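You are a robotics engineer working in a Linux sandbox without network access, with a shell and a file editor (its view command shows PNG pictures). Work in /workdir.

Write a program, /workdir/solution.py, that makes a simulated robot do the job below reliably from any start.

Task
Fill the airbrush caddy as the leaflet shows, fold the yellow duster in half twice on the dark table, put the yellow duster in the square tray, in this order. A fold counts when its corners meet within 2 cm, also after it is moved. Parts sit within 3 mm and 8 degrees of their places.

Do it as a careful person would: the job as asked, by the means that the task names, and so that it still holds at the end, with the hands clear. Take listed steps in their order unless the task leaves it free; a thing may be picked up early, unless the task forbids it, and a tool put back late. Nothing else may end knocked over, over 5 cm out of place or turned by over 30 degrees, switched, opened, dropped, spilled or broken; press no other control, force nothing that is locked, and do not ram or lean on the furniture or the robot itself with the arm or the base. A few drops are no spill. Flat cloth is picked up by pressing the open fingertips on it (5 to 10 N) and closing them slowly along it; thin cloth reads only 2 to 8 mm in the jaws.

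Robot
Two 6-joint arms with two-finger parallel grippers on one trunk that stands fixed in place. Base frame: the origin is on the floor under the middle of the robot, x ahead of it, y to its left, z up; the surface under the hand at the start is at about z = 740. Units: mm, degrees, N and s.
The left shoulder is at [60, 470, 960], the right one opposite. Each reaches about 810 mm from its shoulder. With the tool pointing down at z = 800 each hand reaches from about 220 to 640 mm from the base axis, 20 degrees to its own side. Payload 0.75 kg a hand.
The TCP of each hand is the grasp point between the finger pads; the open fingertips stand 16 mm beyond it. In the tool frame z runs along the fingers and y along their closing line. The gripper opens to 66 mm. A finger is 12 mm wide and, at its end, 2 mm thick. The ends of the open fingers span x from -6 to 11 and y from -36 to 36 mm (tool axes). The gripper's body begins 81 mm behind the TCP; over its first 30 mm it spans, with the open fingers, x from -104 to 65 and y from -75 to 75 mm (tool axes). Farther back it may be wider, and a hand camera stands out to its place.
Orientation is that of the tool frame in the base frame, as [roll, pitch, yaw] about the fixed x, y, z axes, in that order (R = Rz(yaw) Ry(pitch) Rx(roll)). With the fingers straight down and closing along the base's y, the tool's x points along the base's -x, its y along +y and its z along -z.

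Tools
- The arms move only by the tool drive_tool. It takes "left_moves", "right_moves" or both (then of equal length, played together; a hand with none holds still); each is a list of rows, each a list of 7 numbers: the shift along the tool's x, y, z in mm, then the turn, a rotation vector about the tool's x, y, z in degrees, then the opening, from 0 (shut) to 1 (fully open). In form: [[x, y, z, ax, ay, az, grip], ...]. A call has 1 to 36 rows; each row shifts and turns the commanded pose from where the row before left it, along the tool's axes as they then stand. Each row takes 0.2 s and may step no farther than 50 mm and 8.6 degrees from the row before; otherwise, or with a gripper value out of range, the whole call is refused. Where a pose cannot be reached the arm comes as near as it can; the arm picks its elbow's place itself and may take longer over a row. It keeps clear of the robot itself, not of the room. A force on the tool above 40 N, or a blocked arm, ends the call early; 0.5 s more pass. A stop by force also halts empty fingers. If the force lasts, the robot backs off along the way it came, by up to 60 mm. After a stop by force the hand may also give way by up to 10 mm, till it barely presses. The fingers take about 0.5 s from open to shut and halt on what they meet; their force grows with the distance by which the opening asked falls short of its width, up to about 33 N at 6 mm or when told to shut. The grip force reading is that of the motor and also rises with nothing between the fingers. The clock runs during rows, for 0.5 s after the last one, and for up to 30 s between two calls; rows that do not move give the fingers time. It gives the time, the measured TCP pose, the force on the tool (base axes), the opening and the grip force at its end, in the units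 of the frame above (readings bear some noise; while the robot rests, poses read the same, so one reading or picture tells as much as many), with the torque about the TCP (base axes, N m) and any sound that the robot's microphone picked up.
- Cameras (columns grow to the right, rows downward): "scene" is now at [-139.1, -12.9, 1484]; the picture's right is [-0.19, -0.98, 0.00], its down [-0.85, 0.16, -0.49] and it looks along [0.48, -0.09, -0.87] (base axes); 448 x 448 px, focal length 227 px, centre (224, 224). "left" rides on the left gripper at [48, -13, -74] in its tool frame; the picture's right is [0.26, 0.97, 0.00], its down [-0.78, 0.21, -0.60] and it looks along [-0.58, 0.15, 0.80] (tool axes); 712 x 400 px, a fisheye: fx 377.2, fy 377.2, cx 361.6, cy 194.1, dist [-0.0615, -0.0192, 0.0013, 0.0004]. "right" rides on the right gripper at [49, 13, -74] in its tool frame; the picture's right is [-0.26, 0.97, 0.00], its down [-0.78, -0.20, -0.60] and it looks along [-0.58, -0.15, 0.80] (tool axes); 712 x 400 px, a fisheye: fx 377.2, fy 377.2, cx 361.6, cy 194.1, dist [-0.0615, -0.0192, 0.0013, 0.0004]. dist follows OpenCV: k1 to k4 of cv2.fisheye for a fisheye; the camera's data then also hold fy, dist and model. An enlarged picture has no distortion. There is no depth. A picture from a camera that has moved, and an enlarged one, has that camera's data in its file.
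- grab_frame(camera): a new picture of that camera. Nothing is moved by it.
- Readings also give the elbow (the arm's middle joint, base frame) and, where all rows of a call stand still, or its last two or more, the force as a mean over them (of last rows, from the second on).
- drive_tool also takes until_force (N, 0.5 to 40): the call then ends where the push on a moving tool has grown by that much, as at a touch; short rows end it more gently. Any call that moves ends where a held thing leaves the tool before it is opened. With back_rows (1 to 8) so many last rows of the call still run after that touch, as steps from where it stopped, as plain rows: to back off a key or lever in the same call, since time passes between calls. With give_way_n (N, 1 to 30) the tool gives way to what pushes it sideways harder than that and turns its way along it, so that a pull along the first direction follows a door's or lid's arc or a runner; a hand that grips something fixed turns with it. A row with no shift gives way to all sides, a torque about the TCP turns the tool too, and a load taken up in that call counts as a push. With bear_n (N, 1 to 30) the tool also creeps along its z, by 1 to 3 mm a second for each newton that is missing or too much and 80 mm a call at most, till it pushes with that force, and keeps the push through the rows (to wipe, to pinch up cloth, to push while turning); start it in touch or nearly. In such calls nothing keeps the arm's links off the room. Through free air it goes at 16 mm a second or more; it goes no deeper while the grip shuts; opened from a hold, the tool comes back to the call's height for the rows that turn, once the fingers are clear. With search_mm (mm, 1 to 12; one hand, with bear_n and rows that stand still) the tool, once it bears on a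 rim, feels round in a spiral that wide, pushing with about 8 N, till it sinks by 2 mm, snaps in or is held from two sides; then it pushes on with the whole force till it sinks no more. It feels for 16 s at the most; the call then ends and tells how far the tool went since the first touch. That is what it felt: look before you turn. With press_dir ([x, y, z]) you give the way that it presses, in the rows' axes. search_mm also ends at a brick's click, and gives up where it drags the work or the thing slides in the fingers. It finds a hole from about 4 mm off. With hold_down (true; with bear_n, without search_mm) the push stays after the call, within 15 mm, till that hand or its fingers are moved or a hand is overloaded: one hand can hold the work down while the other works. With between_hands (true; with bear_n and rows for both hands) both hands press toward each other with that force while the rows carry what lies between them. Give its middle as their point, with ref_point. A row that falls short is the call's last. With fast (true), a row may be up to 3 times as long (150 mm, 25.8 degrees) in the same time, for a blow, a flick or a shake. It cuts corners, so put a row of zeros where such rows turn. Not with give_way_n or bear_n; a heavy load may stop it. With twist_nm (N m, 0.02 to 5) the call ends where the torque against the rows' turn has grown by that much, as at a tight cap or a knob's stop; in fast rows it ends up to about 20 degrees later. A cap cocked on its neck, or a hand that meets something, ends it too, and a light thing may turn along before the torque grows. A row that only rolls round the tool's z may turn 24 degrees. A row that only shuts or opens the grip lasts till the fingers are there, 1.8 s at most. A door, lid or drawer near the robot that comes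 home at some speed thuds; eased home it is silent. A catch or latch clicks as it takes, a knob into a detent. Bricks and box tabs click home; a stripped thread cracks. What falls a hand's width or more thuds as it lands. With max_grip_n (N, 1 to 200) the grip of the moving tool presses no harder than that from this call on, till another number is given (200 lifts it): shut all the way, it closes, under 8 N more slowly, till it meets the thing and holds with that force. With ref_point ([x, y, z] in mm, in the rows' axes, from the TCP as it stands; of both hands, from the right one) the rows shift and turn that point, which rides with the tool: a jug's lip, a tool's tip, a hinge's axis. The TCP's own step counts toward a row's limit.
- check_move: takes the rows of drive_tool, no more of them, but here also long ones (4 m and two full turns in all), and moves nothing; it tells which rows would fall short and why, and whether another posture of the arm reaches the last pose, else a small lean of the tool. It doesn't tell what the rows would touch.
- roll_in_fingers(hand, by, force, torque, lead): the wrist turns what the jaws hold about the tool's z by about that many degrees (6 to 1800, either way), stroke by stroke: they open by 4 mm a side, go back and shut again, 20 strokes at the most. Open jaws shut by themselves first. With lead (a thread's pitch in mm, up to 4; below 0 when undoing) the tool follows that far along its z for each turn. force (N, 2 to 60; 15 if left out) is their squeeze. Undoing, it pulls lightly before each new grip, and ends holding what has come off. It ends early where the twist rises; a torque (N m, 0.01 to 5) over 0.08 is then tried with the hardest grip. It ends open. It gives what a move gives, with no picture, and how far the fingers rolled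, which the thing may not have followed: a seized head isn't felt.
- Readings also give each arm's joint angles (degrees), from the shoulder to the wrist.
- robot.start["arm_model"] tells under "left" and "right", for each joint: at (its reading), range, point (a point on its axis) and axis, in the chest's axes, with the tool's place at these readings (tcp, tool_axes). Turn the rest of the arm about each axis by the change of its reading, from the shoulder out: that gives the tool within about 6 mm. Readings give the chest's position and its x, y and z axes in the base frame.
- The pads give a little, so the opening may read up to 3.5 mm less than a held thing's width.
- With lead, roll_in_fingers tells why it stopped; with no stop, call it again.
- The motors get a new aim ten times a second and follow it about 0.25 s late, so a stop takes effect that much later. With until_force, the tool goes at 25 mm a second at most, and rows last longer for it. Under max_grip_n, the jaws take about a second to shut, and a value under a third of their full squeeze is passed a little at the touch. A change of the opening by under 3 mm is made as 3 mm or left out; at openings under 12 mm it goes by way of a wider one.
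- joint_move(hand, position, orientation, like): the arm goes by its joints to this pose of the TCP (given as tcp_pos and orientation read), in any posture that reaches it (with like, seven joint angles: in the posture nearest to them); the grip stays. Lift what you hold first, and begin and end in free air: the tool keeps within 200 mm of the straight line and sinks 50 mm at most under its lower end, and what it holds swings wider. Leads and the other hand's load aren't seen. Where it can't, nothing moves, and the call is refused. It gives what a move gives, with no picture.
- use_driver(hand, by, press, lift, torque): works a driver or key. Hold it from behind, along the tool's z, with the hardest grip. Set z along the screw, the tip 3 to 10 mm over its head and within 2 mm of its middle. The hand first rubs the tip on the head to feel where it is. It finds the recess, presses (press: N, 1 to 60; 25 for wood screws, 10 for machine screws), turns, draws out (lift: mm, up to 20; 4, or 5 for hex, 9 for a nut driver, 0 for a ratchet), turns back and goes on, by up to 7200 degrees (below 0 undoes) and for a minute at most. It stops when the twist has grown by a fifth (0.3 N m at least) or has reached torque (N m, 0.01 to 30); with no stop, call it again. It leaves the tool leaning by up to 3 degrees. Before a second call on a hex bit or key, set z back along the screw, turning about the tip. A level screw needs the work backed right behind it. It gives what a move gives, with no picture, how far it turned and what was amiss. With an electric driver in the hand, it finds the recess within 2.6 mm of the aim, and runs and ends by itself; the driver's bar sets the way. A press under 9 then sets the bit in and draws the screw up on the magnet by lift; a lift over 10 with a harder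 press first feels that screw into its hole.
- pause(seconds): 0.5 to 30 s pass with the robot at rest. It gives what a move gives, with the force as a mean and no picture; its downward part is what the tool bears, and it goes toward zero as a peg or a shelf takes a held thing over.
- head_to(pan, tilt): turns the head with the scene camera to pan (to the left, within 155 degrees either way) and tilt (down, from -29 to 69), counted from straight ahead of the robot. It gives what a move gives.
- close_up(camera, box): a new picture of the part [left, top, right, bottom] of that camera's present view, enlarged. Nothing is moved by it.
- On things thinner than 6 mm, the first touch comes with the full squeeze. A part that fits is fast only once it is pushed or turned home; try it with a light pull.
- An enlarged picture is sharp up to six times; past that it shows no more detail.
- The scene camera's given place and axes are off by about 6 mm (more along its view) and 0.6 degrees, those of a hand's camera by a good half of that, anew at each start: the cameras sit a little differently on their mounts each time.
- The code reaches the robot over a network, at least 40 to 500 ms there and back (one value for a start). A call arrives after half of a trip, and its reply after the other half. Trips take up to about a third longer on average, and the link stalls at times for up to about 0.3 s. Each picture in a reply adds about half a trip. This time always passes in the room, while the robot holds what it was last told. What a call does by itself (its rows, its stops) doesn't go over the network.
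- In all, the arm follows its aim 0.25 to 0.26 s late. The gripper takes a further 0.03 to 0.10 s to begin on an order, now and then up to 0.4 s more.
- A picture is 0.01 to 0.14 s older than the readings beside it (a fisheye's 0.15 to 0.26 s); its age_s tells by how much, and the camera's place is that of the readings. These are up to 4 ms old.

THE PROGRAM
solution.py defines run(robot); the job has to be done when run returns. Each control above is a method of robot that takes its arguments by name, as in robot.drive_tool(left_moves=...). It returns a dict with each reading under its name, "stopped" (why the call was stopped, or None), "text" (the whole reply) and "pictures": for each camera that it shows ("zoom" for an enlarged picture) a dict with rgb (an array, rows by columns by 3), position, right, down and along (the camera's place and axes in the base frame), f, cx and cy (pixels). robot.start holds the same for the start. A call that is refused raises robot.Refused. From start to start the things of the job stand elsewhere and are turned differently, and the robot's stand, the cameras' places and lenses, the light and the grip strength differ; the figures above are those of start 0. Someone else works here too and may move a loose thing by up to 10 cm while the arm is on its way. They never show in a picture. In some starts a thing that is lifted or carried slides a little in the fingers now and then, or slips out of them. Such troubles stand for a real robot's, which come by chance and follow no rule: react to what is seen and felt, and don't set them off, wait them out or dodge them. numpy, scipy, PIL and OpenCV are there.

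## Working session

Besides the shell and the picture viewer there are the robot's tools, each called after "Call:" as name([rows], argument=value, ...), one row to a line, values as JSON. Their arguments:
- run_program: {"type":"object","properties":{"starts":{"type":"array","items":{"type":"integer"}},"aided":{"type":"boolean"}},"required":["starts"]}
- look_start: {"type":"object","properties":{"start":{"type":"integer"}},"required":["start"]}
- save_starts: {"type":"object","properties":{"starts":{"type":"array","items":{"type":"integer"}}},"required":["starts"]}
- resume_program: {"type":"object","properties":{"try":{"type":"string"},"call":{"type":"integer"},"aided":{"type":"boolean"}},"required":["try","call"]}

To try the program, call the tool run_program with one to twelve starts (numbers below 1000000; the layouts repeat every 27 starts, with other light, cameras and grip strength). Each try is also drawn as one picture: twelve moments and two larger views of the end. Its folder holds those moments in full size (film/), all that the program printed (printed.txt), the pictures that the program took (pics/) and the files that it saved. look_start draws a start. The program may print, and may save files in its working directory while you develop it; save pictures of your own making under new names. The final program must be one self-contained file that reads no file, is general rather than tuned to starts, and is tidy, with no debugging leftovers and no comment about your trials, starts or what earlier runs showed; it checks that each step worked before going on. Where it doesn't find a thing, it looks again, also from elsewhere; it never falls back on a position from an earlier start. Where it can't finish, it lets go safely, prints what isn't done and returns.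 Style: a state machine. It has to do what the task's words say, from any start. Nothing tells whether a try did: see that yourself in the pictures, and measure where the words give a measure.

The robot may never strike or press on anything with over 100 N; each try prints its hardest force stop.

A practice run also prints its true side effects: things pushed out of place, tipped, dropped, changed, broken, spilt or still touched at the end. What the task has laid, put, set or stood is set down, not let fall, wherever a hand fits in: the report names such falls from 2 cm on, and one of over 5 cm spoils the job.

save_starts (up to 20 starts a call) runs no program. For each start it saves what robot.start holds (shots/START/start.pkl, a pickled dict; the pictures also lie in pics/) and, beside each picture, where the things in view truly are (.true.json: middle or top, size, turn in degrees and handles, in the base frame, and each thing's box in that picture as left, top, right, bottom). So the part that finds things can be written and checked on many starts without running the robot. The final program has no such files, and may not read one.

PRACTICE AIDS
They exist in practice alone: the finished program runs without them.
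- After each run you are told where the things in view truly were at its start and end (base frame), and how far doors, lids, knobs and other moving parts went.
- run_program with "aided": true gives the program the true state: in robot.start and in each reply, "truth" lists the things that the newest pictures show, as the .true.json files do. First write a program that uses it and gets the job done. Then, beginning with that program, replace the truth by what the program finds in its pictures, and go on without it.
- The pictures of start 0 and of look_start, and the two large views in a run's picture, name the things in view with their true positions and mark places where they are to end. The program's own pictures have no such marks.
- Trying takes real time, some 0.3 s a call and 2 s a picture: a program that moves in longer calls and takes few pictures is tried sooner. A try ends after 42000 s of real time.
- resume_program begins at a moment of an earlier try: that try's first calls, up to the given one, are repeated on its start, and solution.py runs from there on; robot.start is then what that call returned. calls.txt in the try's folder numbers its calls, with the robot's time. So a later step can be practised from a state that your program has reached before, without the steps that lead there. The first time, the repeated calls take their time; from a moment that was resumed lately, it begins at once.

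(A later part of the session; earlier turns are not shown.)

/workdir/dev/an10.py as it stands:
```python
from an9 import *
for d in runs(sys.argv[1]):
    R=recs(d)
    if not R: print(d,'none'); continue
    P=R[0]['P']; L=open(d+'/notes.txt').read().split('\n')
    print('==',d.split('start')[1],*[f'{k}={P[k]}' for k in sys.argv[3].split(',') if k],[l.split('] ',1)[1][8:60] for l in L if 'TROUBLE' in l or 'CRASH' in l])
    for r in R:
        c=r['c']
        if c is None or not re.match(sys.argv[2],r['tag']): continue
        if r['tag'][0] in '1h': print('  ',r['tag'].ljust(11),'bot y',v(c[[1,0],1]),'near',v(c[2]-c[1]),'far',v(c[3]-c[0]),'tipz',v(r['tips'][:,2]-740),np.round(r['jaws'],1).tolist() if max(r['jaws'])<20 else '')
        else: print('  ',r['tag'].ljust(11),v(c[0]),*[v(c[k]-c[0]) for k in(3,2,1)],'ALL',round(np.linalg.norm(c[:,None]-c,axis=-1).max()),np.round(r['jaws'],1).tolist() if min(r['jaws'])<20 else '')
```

```bash
cd /workdir/runs; for s in 3030 3038 3039 3047; do echo == $s; grep -E 'TROUBLE|RESULT|review|WALL|CRASH' 026_start$s/notes.txt | cut -c1-150; done
```

```text
== 3030
[0 0s] WALL start 03:07:51
[41 124s] RESULT airbrush [121.07  38.85] False
[64 170s] RESULT airbrush [1.19 1.29] True
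[86 220s] RESULT moisture trap [190.73   0.76] True
[111 259s] RESULT moisture trap [0.72 0.42] True
[135 294s] RESULT small colour cup [2.19 0.34] True
[158 328s] RESULT large colour cup [0.93 0.19] True
[168 343s] TROUBLE fill the fingers do not get round the needle oil bottle
[169 346s] RESULT needle oil bottle [266.36   0.47] True
[185 374s] TROUBLE fill the fingers do not get round the needle oil bottle
[186 377s] RESULT needle oil bottle [266.64   0.36] True
[219 437s] RESULT needle oil bottle [0.53 0.37] True
[238 464s] RESULT nozzle pot [1.13 0.52] True
[269 507s] RESULT brass hose coupler [1.78 0.58] True
[288 536s] RESULT cleaner bottle [1.14 0.16] True
[308 566s] RESULT green paint bottle [0.23 0.93] True
[327 597s] RESULT blue paint bottle [1.14 0.43] True
[351 634s] RESULT yellow paint bottle [0.43 0.56] True
[374 685s] RESULT red paint bottle [259.38   0.09] True
[399 725s] RESULT red paint bottle [1.14 0.6 ] True
[407 730s] review airbrush 1.1 [0.69 0.73 0.14]
[407 730s] review moisture trap 1.31 [0.84 0.74 0.06]
[407 730s] review small colour cup 0.91 [0.55 0.81 0.24]
[407 730s] review large colour cup 0.91 [0.63 0.93 0.35]
[407 730s] review needle oil bottle 1.07 [0.68 0.92 0.19]
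[407 730s] review nozzle pot 1.01 [0.62 0.76 0.19]
[407 730s] review brass hose coupler 0.83 [0.74 0.37 0.23]
[407 730s] review cleaner bottle 1.15 [0.72 0.93 0.14]
[407 730s] review green paint bottle 1.31 [0.85 0.87 0.09]
[407 730s] review blue paint bottle 1.17 [0.71 0.8  0.09]
[407 730s] review yellow paint bottle 1.24 [0.81 0.72 0.11]
[407 730s] review red paint bottle 1.06 [0.64 0.8  0.15]
[407 730s] WALL end 03:53:48
== 3038
[0 0s] WALL start 03:07:12
[44 129s] RESULT airbrush [1.   1.36] True
[71 169s] RESULT moisture trap [0.65 0.14] True
[91 202s] RESULT small colour cup [0.66 0.46] True
[116 237s] RESULT large colour cup [0.85 0.23] True
[139 271s] RESULT needle oil bottle [0.54 0.87] True
[157 308s] RESULT nozzle pot [239.28  90.45] False
[180 355s] RESULT nozzle pot [184.91   0.33] True
[204 394s] RESULT nozzle pot [0.65 1.19] True
[220 419s] RESULT brass hose coupler [1.31 0.46] True
[240 451s] RESULT cleaner bottle [1.05 0.25] True
[266 496s] RESULT green paint bottle [0.53 0.15] True
[286 534s] RESULT blue paint bottle [0.81 0.56] True
[310 570s] RESULT yellow paint bottle [0.46 0.91] True
[327 600s] RESULT red paint bottle [0.86 0.09] True
[335 606s] review airbrush 1.14 [0.73 0.73 0.14]
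[335 606s] review moisture trap 1.29 [0.83 0.73 0.07]
[335 606s] review small colour cup 0.89 [0.53 0.77 0.23]
[335 606s] review large colour cup 0.85 [0.61 0.98 0.4 ]
[335 606s] review needle oil bottle 1.01 [0.62 0.92 0.19]
[335 606s] review nozzle pot 1.07 [0.68 0.8  0.2 ]
[335 606s] review brass hose coupler 0.87 [0.75 0.4  0.23]
[335 606s] review cleaner bottle 1.26 [0.83 0.97 0.14]
[335 606s] review green paint bottle 1.23 [0.77 0.84 0.1 ]
[335 606s] review blue paint bottle 1.26 [0.8  0.88 0.1 ]
[335 606s] review yellow paint bottle 1.27 [0.84 0.71 0.09]
[335 606s] review red paint bottle 1.27 [0.83 0.79 0.12]
[335 606s] WALL end 03:48:13
== 3039
[0 0s] WALL start 03:07:12
[40 124s] RESULT airbrush [2.22 1.73] True
[64 174s] RESULT moisture trap [0.67 0.11] True
[83 209s] RESULT small colour cup [0.9  0.29] True
[109 267s] RESULT large colour cup [1.07 0.34] True
[148 354s] RESULT needle oil bottle [1.26 0.41] True
[177 414s] RESULT nozzle pot [0.67 1.79] True
[206 478s] RESULT brass hose coupler [1.17 0.92] True
[231 529s] RESULT cleaner bottle [0.62 0.51] True
[273 616s] RESULT green paint bottle [0.71 0.36] True
[295 662s] RESULT blue paint bottle [1.24 0.38] True
[317 712s] RESULT yellow paint bottle [1.13 0.18] True
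[350 781s] RESULT red paint bottle [0.57 0.34] True
[359 793s] review airbrush 1.06 [0.67 0.66 0.1 ]
[359 793s] review moisture trap 1.29 [0.82 0.73 0.07]
[359 793s] review small colour cup 0.91 [0.57 0.71 0.23]
[359 793s] review large colour cup 0.93 [0.64 0.96 0.34]
[359 793s] review needle oil bottle 0.89 [0.51 0.87 0.21]
[359 793s] review nozzle pot 1.09 [0.71 0.79 0.2 ]
[359 793s] review brass hose coupler 0.88 [0.77 0.37 0.21]
[359 793s] review cleaner bottle 1.22 [0.81 0.97 0.15]
[359 793s] review green paint bottle 1.28 [0.82 0.82 0.09]
[359 793s] review blue paint bottle 1.12 [0.67 0.78 0.1 ]
[359 793s] review yellow paint bottle 1.06 [0.69 0.7  0.17]
[359 793s] review red paint bottle 1.22 [0.79 0.83 0.14]
[359 793s] WALL end 04:01:26
== 3047
[0 0s] WALL start 03:07:53
[40 111s] RESULT airbrush [2.02 0.43] True
[64 148s] RESULT moisture trap [0.74 0.35] True
[85 210s] TROUBLE fill no way to take the small colour cup
[85 210s] RESULT small colour cup [541.76  98.07] True
[110 262s] RESULT small colour cup [1.07 0.37] True
[130 306s] RESULT large colour cup [253.88   0.14] True
[155 349s] RESULT large colour cup [0.85 0.32] True
[173 378s] RESULT needle oil bottle [0.5  1.63] True
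[193 407s] RESULT nozzle pot [0.76 0.89] True
[213 441s] RESULT brass hose coupler [1.01 0.35] True
[232 470s] RESULT cleaner bottle [0.42 0.55] True
[244 498s] TROUBLE fill the move was stopped: stopped in row 6 (left hand): the held thing left the tool; the commanded pose is now the measured one
[245 499s] RESULT green paint bottle None None
[278 559s] RESULT green paint bottle [0.54 0.7 ] True
[302 598s] RESULT blue paint bottle [0.53 0.8 ] True
[324 634s] RESULT yellow paint bottle [1.  0.4] True
[333 648s] TROUBLE fill the fingers do not get round the red paint bottle
[334 651s] RESULT red paint bottle [341.36   1.95] True
[365 698s] RESULT red paint bottle [0.76 0.34] True
[373 704s] review airbrush 1.11 [0.72 0.68 0.13]
[373 704s] review moisture trap 1.24 [0.77 0.72 0.05]
[373 704s] review small colour cup 0.86 [0.49 0.72 0.19]
[373 704s] review large colour cup 0.87 [0.61 0.95 0.38]
[373 704s] review needle oil bottle 1.01 [0.62 0.89 0.19]
[373 704s] review nozzle pot 1.17 [0.77 0.79 0.19]
[373 704s] review brass hose coupler 0.85 [0.75 0.38 0.23]
[373 704s] review cleaner bottle 1.23 [0.81 0.89 0.15]
[373 704s] review green paint bottle 1.18 [0.72 0.8  0.09]
[373 704s] review blue paint bottle 1.23 [0.76 0.87 0.08]
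[373 704s] review yellow paint bottle 1.23 [0.86 0.68 0.15]
[373 704s] review red paint bottle 1.19 [0.76 0.75 0.13]
[373 704s] WALL end 03:52:05
```

```bash
cd /workdir/runs; ls 026_start1582/ov | tail -32; ls 026_start1582
```

```text
162_060_c_1_smoothed.jpg
163_061_c_1_smoothed.jpg
174_062.jpg
175_063_c_half.jpg
178_064_c_2_edge.jpg
179_065_c_2_edge.jpg
183_066_c_2_before.jpg
187_067_c_2_held.jpg
188_068_c_2_held.jpg
190_069_c_2_under.jpg
191_070_c_2_taken.jpg
192_071_c_2_taken.jpg
193_072_c_2_taken.jpg
195_073_c_2_risen.jpg
196_074_c_2_corner.jpg
197_075_c_2_corner.jpg
199_076_c_2_corner.jpg
200_077_c_2_corner.jpg
204_078_c_2_at_66.jpg
206_079_c_2_at_40.jpg
207_080_c_2_corner.jpg
208_081_c_2_corner.jpg
211_082_c_2_laid.jpg
212_083_c_2_laid.jpg
215_084_c_2_opened.jpg
216_085_c_2_opened.jpg
222_086_c_2_stroked.jpg
223_087_c_2_stroked.jpg
225_088_c_2_smoothed.jpg
226_089_c_2_smoothed.jpg
236_090.jpg
237_091_c_quarter.jpg
calls.pkl
calls.txt
et.pkl
film
film.png
flat_90.pkl
half_174.pkl
jobs
notes.txt
ov
pics
printed.txt
quarter_236.pkl
solution.py
```

```bash
cd /workdir/dev; cat ov.py; python ov.py 330 026_start1582:1_laid,1_opened,1_stroked,1_smoothed,c_half,2_before,2_held,2_laid,2_opened,2_stroked,2_smoothed,c_quarter
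```

```text
import sys,glob,cv2,numpy as np
# usage: ov.py size run:pattern ...
size=int(sys.argv[1]); ims=[]
for a in sys.argv[2:]:
    r,pats=a.split(':')
    for p in pats.split(','):
        for f in sorted(glob.glob(f'/workdir/runs/{r}/ov/{p}*.jpg')): ims.append(cv2.resize(cv2.imread(f),(size,size),interpolation=cv2.INTER_AREA))
cols=min(len(ims),2000//size); ims+=[ims[0]*0]*(-len(ims)%cols)
cv2.imwrite('/workdir/dev/a.png',np.vstack([np.hstack(ims[i:i+cols]) for i in range(0,len(ims),cols)]))Traceback (most recent call last):
  File "/workdir/dev/ov.py", line 8, in <module>
    cols=min(len(ims),2000//size); ims+=[ims[0]*0]*(-len(ims)%cols)
                                         ~~~^^^
IndexError: list index out of range
```

View /workdir/dev/a.png

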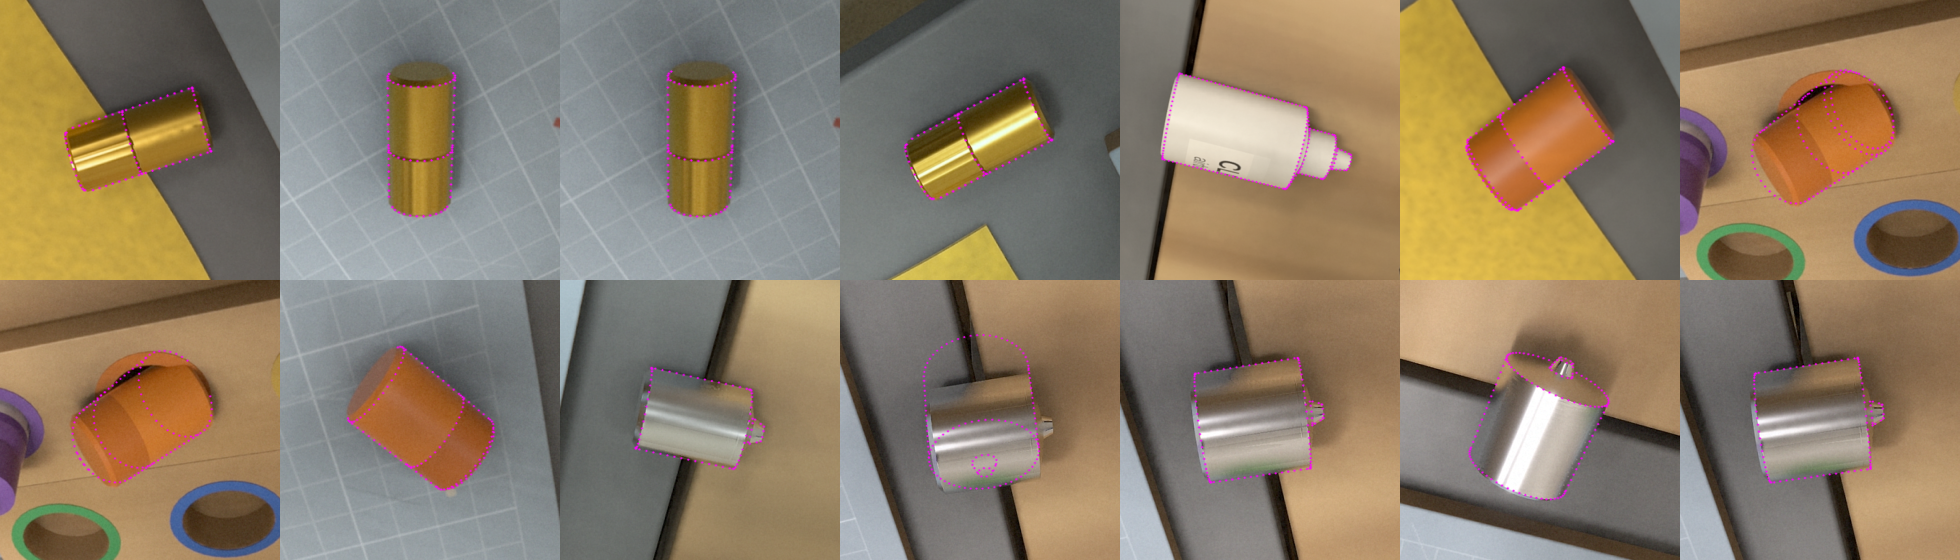

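```bash
cd /workdir/dev; sed -i "s#/ov/{p}\*.jpg#/ov/*{p}*.jpg#" ov.py; python ov.py 330 026_start1582:1_laid,1_opened,1_stroked,1_smoothed,c_half,2_before,2_held,2_laid,2_opened,2_stroked,2_smoothed,c_quarter
```

```text
(no output)
```

View /workdir/dev/a.png

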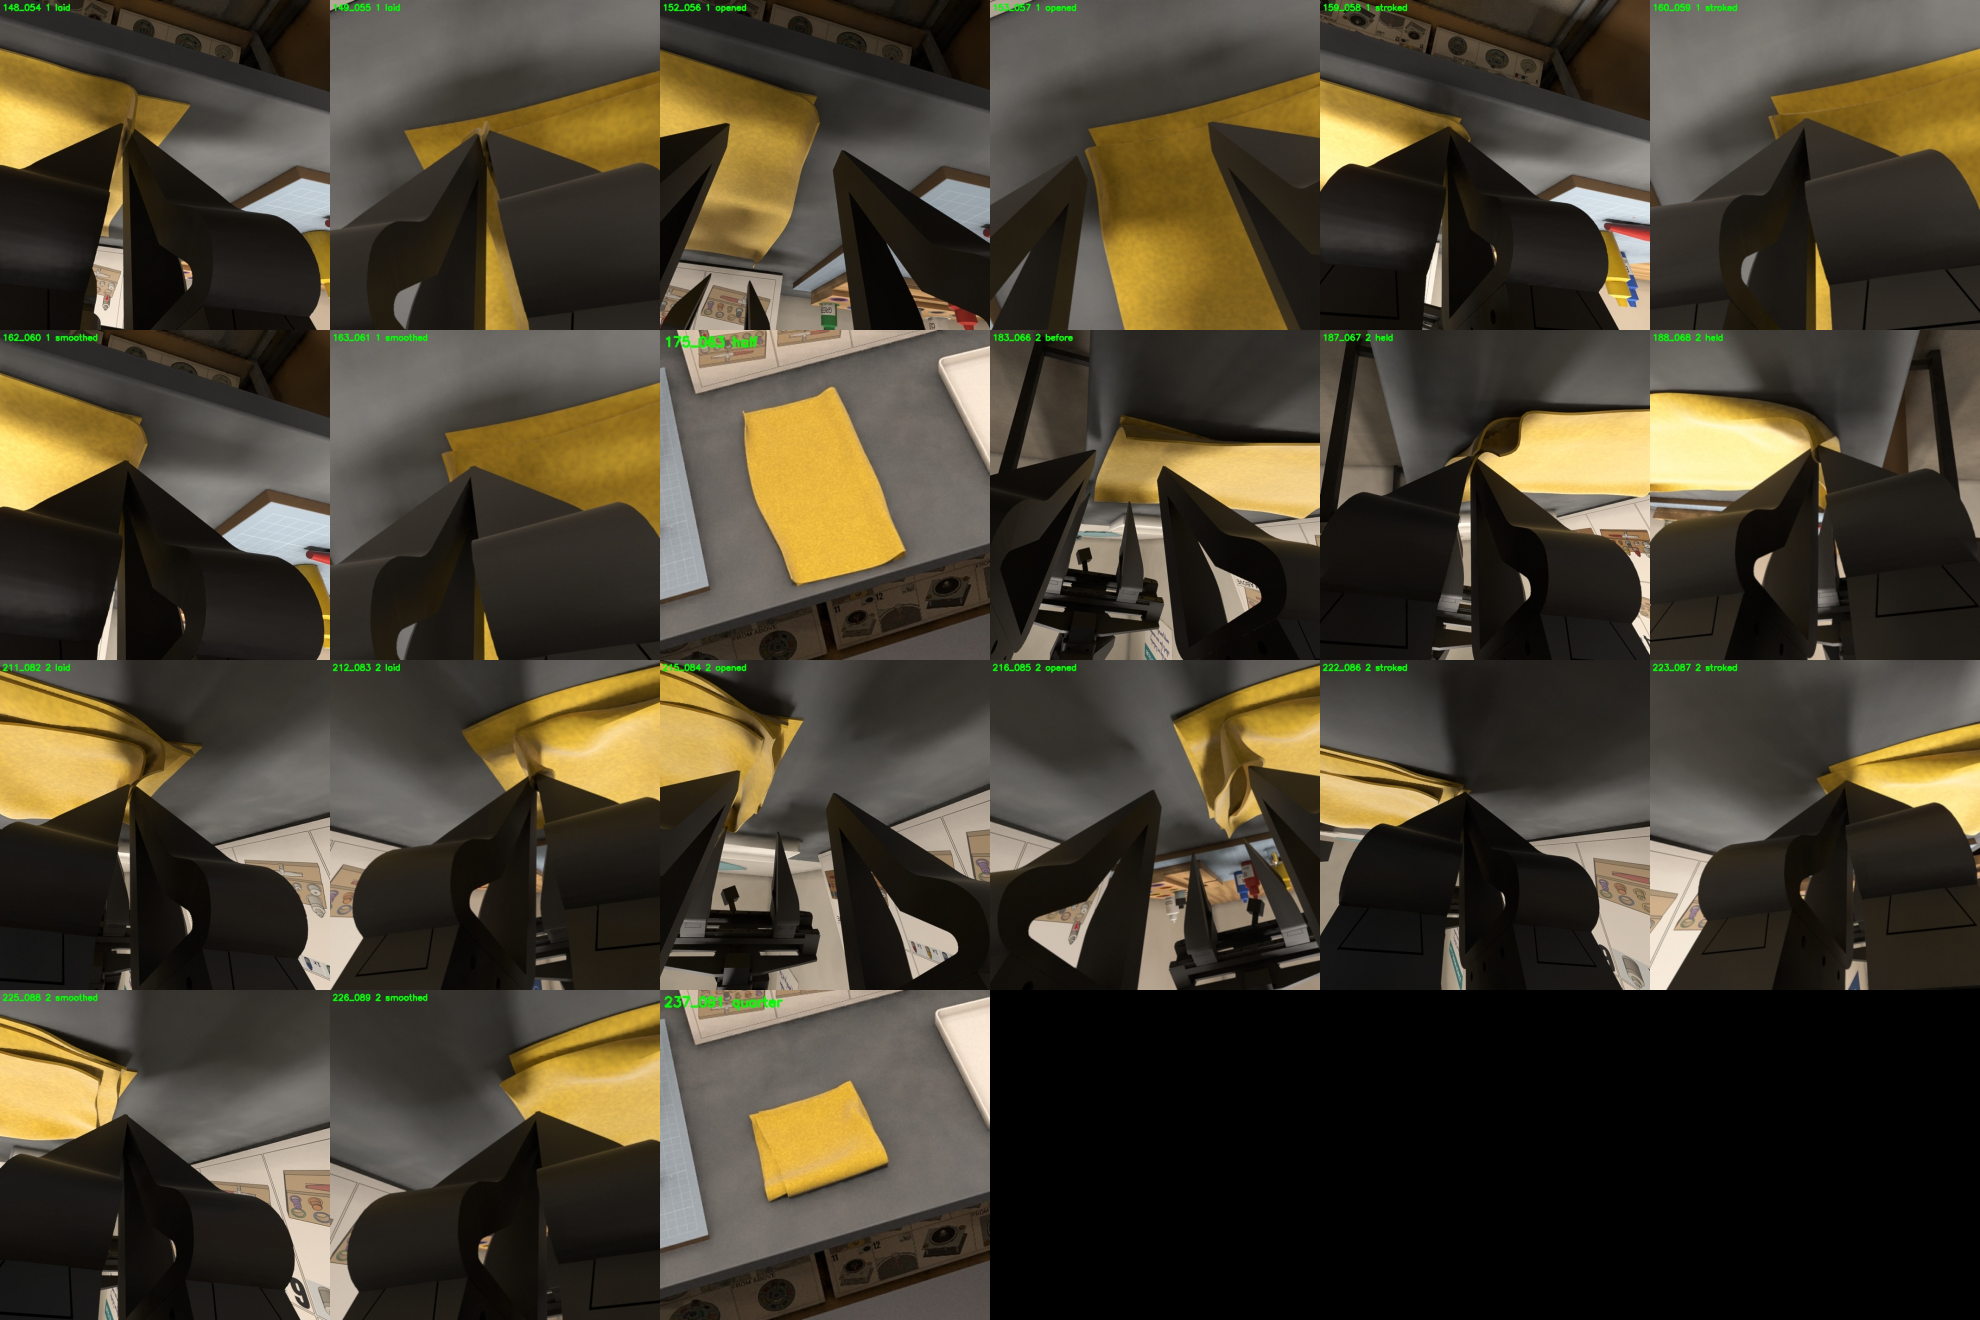

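```bash
cd /workdir/dev; ls -lt drv | head -40; ls -d src_* ; ls ../runs | cut -d_ -f1 | uniq -c | tr '\n' ' '; for r in 010 011 012 013 014 015 016 017 018 019 020 021 022 023; do f=$(ls -d ../runs/${r}_* | head -1); echo "== $f: $(grep -h -m1 -E '^P = dict' $f/solution.py | cut -c1-260)"; done; which gcc g++ cc clang; python -c "import mujoco" ; python -c "import numba"
```

```text
total 80
-rw-r--r-- 1 agent agent 3244 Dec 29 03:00 c11.py
-rw-r--r-- 1 agent agent  248 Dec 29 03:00 v.py
-rw-r--r-- 1 agent agent 1518 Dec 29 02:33 p1.py
-rw-r--r-- 1 agent agent 2237 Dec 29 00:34 util.py
-rw-r--r-- 1 agent agent 1299 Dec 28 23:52 c10.py
-rw-r--r-- 1 agent agent 2571 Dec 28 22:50 c9.py
-rw-r--r-- 1 agent agent 2329 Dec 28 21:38 c8.py
-rw-r--r-- 1 agent agent 2294 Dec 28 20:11 c7.py
-rw-r--r-- 1 agent agent 5169 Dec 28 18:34 c6.py
-rw-r--r-- 1 agent agent 7454 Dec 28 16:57 c5.py
-rw-r--r-- 1 agent agent 7290 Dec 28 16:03 c4.py
-rw-r--r-- 1 agent agent  484 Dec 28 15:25 c3.py
-rw-r--r-- 1 agent agent  471 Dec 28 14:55 c2.py
-rw-r--r-- 1 agent agent 1628 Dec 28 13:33 c1.py
-rw-r--r-- 1 agent agent    1 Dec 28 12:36 none.py
-rw-r--r-- 1 agent agent 1071 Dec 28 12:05 steps.py
-rw-r--r-- 1 agent agent 2118 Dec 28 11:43 aided1.py
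src_026
src_before_026
      1 003       1 004       4 005       3 006       1 007       3 008       1 009       2 010       1 011       1 012       1 013       1 014       6 015       9 016      12 017      12 018      12 019      12 020      12 021       1 022      12 023       2 024       2 025      12 026 == ../runs/010_start12: 
== ../runs/011_start12: 
== ../runs/012_start12: P = dict(opening=34, bite=20, side=10, force=7, rise=125, beyond=0, back=-10, stroke=20, rows=8, scoop=0, low=6, two_bite=26, two_beyond=0)  # dev
== ../runs/013_start12: P = dict(opening=34, bite=20, side=10, force=7, rise=125, beyond=0, back=-10, stroke=20, rows=8, scoop=0, low=6, two_bite=26, two_beyond=0)  # dev
== ../runs/014_start12: P = dict(opening=34, bite=20, side=10, force=7, rise=125, beyond=0, back=-10, stroke=20, rows=8, scoop=0, low=6, two_bite=26, two_beyond=0)  # dev
== ../runs/015_start120: P = dict(opening=30, two_opening=36, inset=30, force=2, rows=10, lean=0, stroke=15, bite=24, tilt=8, stow_opening=32, drag=50, two_off=0)  # dev
== ../runs/016_start120: P = dict(force=2, rows=10, stroke=12)  # dev
== ../runs/017_start120: P = dict(force=2, rows=10, stroke=12)  # dev
== ../runs/018_start107: P = dict(force=2, gap=5, opening=40, tilt=8, last_tilt=8, share=1, snap=0, stroke=15, release=14)  # dev
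== ../runs/019_start363: P = dict(force=3, gap=5, opening=(0, 38, 44, 0, 48), tilt=(0, 1, 4, 0, 8), inset=(0, 13, 17, 0, 0), short=(0, 8, 8, 0, 8), follow=1, sweep=1, flip=False, stow=1)  # dev
== ../runs/020_start102: P = dict(force=3, gap=5, opening=(0, 36, 36, 0, 44), tilt=(0, 1, 4, 0, 8), inset=(0, 13, 18, 0, 0), slope=0.62, stretch=4, drop=9, iron=-3, pat=0, share=0.5, tow=42)  # dev
== ../runs/021_start687: P = dict(force=3, gap=5, opening=(0, 35, 39, 0, 44), tilt=(0, 2, 8, 0, 8), inset=(0, 13, 18, 0, 0), lead=(0, 10, 27, 0, 0), beyond=(0, -4, 3, 0, 0), stretch=4, drop=9, iron=-3, wedge=(0, 1, 1), room=36, tow=42, retry=3.2, cameras=-1)  # dev
== ../runs/022_start957: P = dict(force=3, gap=(0, 5, 5, 0, 5), roll=(0, 0, 0, 0, 0), most=22, opening=(0, 35, 39, 0, 44), tilt=(0, 2, 8, 0, 8), inset=(0, 13, 18, 0, 0), lead=(0, 10, 27, 0, 0), beyond=(0, -4, 3, 0, 0), stretch=4, drop=9, iron=-3, wedge=(0, 1, 1), room=36, tow=42, retr
== ../runs/023_start1027: P = dict(force=3, gap=(0, 5, -3, 0, 5), shift=3, roll=(0, 0, 0, 0, 0), most=22, opening=(0, 35, 34, 0, 44), tilt=(0, 2, 1, 0, 8), inset=(0, 13, 20, 0, 0), lead=(0, 14, 27, 0, 0), beyond=(0, -4, 3, 0, 0), stretch=4, drop=9, iron=-3, wedge=(0, 1, 1), room=36, towhich: no gcc in (/usr/local/sbin:/usr/local/bin:/usr/sbin:/usr/bin:/sbin:/bin)
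which: no g++ in (/usr/local/sbin:/usr/local/bin:/usr/sbin:/usr/bin:/sbin:/bin)
which: no cc in (/usr/local/sbin:/usr/local/bin:/usr/sbin:/usr/bin:/sbin:/bin)
which: no clang in (/usr/local/sbin:/usr/local/bin:/usr/sbin:/usr/bin:/sbin:/bin)
Traceback (most recent call last):
  File "<string>", line 1, in <module>
    import numba
ModuleNotFoundError: No module named 'numba'
```

```bash
cd /workdir/dev; cat drv/c7.py | cut -c1-260; echo ------; grep -n -i -B1 -A6 'flip' ../runs/019_start363/solution.py | sed -n 1,90p | cut -c1-200; python an10.py 019 'half|quarter' flip 2>&1 | cut -c1-170
```

```text
_stage = ['']
def mark(view, tag, points):
    im = view.rgb.copy()
    for k, (u, v) in enumerate(view.project(np.array(points))): cv2.circle(im, (int(np.clip(u, -99, 9999)), int(np.clip(v, -99, 9999))), 5, [(0, 255, 255), (255, 0, 255), (255, 0, 0), (255, 0, 0)][k], 2)
    dump(im, f'{_stage[0]} {tag}')
def probe(tag, arms=(), extra=None):
    job = _job[0]; tag = f'{_stage[0]} {tag}'
    if not arms: dump(job.head.glance(frame_at(at_height(np.mean([tips(a) for a in job.arms if not a.parked] or [job.world.duster.middle], 0), 60), 170)).rgb, tag)
    for arm in arms: dump(arm.look(frame_at(at_height(tips(arm), 5), 50)).rgb, tag)
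    record(job, tag, extra)
def record(job, tag, extra=None):
    tell(_last[0], tag); d = truth_things(_last[0]).get('yellow duster')
    with open('et.pkl', 'ab') as f: pickle.dump(dict(tag=tag, c=d and np.array(d['own_corners']) + job.offset, top=d and d.get('top_z'), tips=np.array([tips(a) for a in job.arms]), T=[a.T for a in job.arms], jaws=[a.opening for a in job.arms], P=dict(P), extra
def stages(job):
    world = job.world; _job[0] = job; wall('cloth')
    world.tray = find_tray(cloth_look(job, 'flat')); save_job(job, 'flat')
    job.offset = (world.duster.corners.mean(0) - np.mean(truth_things(_last[0])['yellow duster']['own_corners'], 0)) * (1, 1, 0); record(job, 'flat')
    for _stage[0], step, done in (('1', fold_once, 'half'), ('2', fold_again, 'quarter'), ('3', stow, 'stowed')):
        for attempt in range(2):
            try: step(job); break
            except Trouble as e:
                note('TROUBLE', str(e)); probe('trouble')
                low = max(tips(a)[2] for a in job.arms if not a.parked) < TABLE_Z + 40
                for a in job.arms:
                    if not a.parked: a.set_opening(50); quiet(lambda: withdraw(world, a))
                cloth_look(job, 'again')
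                if not low: return
        cloth_look(job, done); record(job, done); wall(done); save_job(job, done)
def run(robot):
    n = int(os.getcwd().split('start')[-1]); g = n // 27
    k = dict(flip=bool(g % 2), follow=(g // 2) % 2, stow=1 if g % 2 == 0 or g % 3 == 0 else 2, opening=(0, [34, 40, 46][g % 3], [40, 46][(g // 3) % 2], 0, 50)); P.update(k); note('P', str(k))
    quiet(lambda: stages(clear_duster(robot)))
------
1947-TIP = np.array([3.5, 0, Fingers.TIP])       # the middle of the fingertips
1948:P = dict(force=3, gap=5, opening=(0, 38, 44, 0, 48), tilt=(0, 1, 4, 0, 8), inset=(0, 13, 17, 0, 0), short=(0, 8, 8, 0, 8), follow=1, sweep=1, flip=False, stow=1)  # dev
1949-def probe(tag, arms=(), points=None): pass  # dev
1950-
1951-
1952-def tips_at(rotation, point):
1953-    """Tool poses that have the fingertips at a point, for a rotation or a stack of them."""
1954-    T = np.tile(np.eye(4), rotation.shape[:-2] + (1, 1))
--
2172-    lowest, highest = world.tray.middle[1] + 125 + length / 4, world.caddy.T[1, 3] - 170 - length / 4
2173:    middle = np.array([world.caddy.T[0, 3] - 275 + width / 2, np.clip(-80 if P['flip'] else -30, lowest, highest), 0])
2174-    pinch = Pinch(world, {left: -1, right: 1}, unit(span), (20, 4), 1)
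2175-    pinch.take(np.array([near_left, near_right]))
2176-
2177:    hang, final = length - pinch.tab, Y if P['flip'] else -Y
2178-    spokes, edge = np.outer((-1, 1), X) * (pinch.span / 2 - 2), middle + final * length / 4
2179-    start, turned = pinch.points, wrap(-90 - bearing(pinch.ahead))
2180-    high = at_height(edge + final * 25, hang + 26)
2181-    pinch.go(at_height(start, 110), high - X * 50 + spokes @ turn(-Z * turned).T, high + spokes, turned=turned)
2182-    probe('turned')  # dev
2183-    pinch.go(at_height(edge - final * 12 + spokes, hang - 14), at_height(edge - final * (length / 2 - 5) + spokes, length / 2 - 8), pace=0.3)
2184:    if P['flip']:
2185-        pinch.reverse()
2186-    corners = at_height(edge + pinch.outward * width / 2, 1)
2187-    view = job.head.glance(np.vstack([frame_at(corner, 60) for corner in corners]))
2188-    before = corners.copy()  # dev
2189-    try:
2190-        corners = np.array([cloth_corner(view, corner, final + outward, 60) for corner, outward in zip(corners, pinch.outward)])
--
2533-    n = int(os.getcwd().split('start')[-1]); g = n // 27
2534:    k = dict(flip=bool(g % 2), follow=(g // 2) % 2, stow=1 if g % 2 == 0 or g % 3 == 0 else 2, opening=(0, [34, 40, 46][g % 3], [40, 46][(g // 3) % 2], 0, 50)); P.update(k); note('P', str(k))
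2535-    quiet(lambda: stages(clear_duster(robot)))
== 363 flip=True ["the duster's edge is not where it was seen", "the duster's edge is not where it was seen"]
   half        bot y (53,54) near (0,-26,13) far (-6,-25,15) tipz (297,297) 
== 390 flip=False []
   half        bot y (-173,-165) near (-4,37,0) far (-12,31,2) tipz (296,296) 
   quarter     (505,-164,741) (-12,12,2) (3,45,10) (-34,19,19) ALL 46 
== 417 flip=True []
   half        bot y (37,58) near (2,-18,13) far (-4,-25,16) tipz (294,295) 
   quarter     (523,56,741) (3,-15,11) (-47,-43,23) (-53,-45,7) ALL 70 
== 444 flip=False []
   half        bot y (-163,-168) near (2,23,2) far (-2,36,2) tipz (296,296) 
   quarter     (485,-194,741) (7,23,2) (32,46,11) (-15,30,23) ALL 57 
== 471 flip=True ["the duster's edge is not where it was seen", "the duster's edge is not where it was seen"]
   half        bot y (48,28) near (0,-50,15) far (-12,-46,7) tipz (294,295) 
   quarter     (545,28,741) (-12,-46,7) (-258,-30,15) (-258,20,0) ALL 260 
== 498 flip=False ["the duster's edge is not where it was seen"]
   half        bot y (-156,-163) near (3,22,2) far (-3,30,2) tipz (296,296) 
== 525 flip=True []
   half        bot y (44,55) near (3,-26,14) far (-4,-28,16) tipz (294,295) 
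   quarter     (468,74,741) (0,-17,11) (12,-26,2) (-18,-20,21) ALL 36 
== 552 flip=False ['the move was stopped: a pose was not reached', 'the move was stopped: a pose was not reached', 'the duster is not in the fingers']
   half        bot y (-80,-137) near (-109,95,7) far (-64,27,11) tipz (294,294) 
== 579 flip=True ["the duster's edge is not where it was seen", "the duster's edge is not where it was seen"]
   half        bot y (50,40) near (0,-20,13) far (-5,-22,15) tipz (292,297) 
   quarter     (541,40,741) (-5,-22,15) (-258,-10,13) (-258,10,0) ALL 259 
== 606 flip=False ['fill the fingers do not get round the small colour c']
   half        bot y (-166,-168) near (6,30,2) far (0,45,2) tipz (297,296) 
   quarter     (545,-186,741) (2,35,3) (-2,50,13) (-36,25,20) ALL 52 
== 633 flip=True ["the duster's edge is not where it was seen"]
   half        bot y (48,43) near (3,-49,18) far (-6,-46,7) tipz (295,297) 
== 660 flip=False ['fill the fingers do not get round the moisture trap', 'fill the fingers do not get round the moisture trap']
   half        bot y (-164,-153) near (-2,28,1) far (-6,30,3) tipz (294,296) 
   quarter     (524,-192,741) (-5,18,3) (16,64,12) (-39,30,16) ALL 67 
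```

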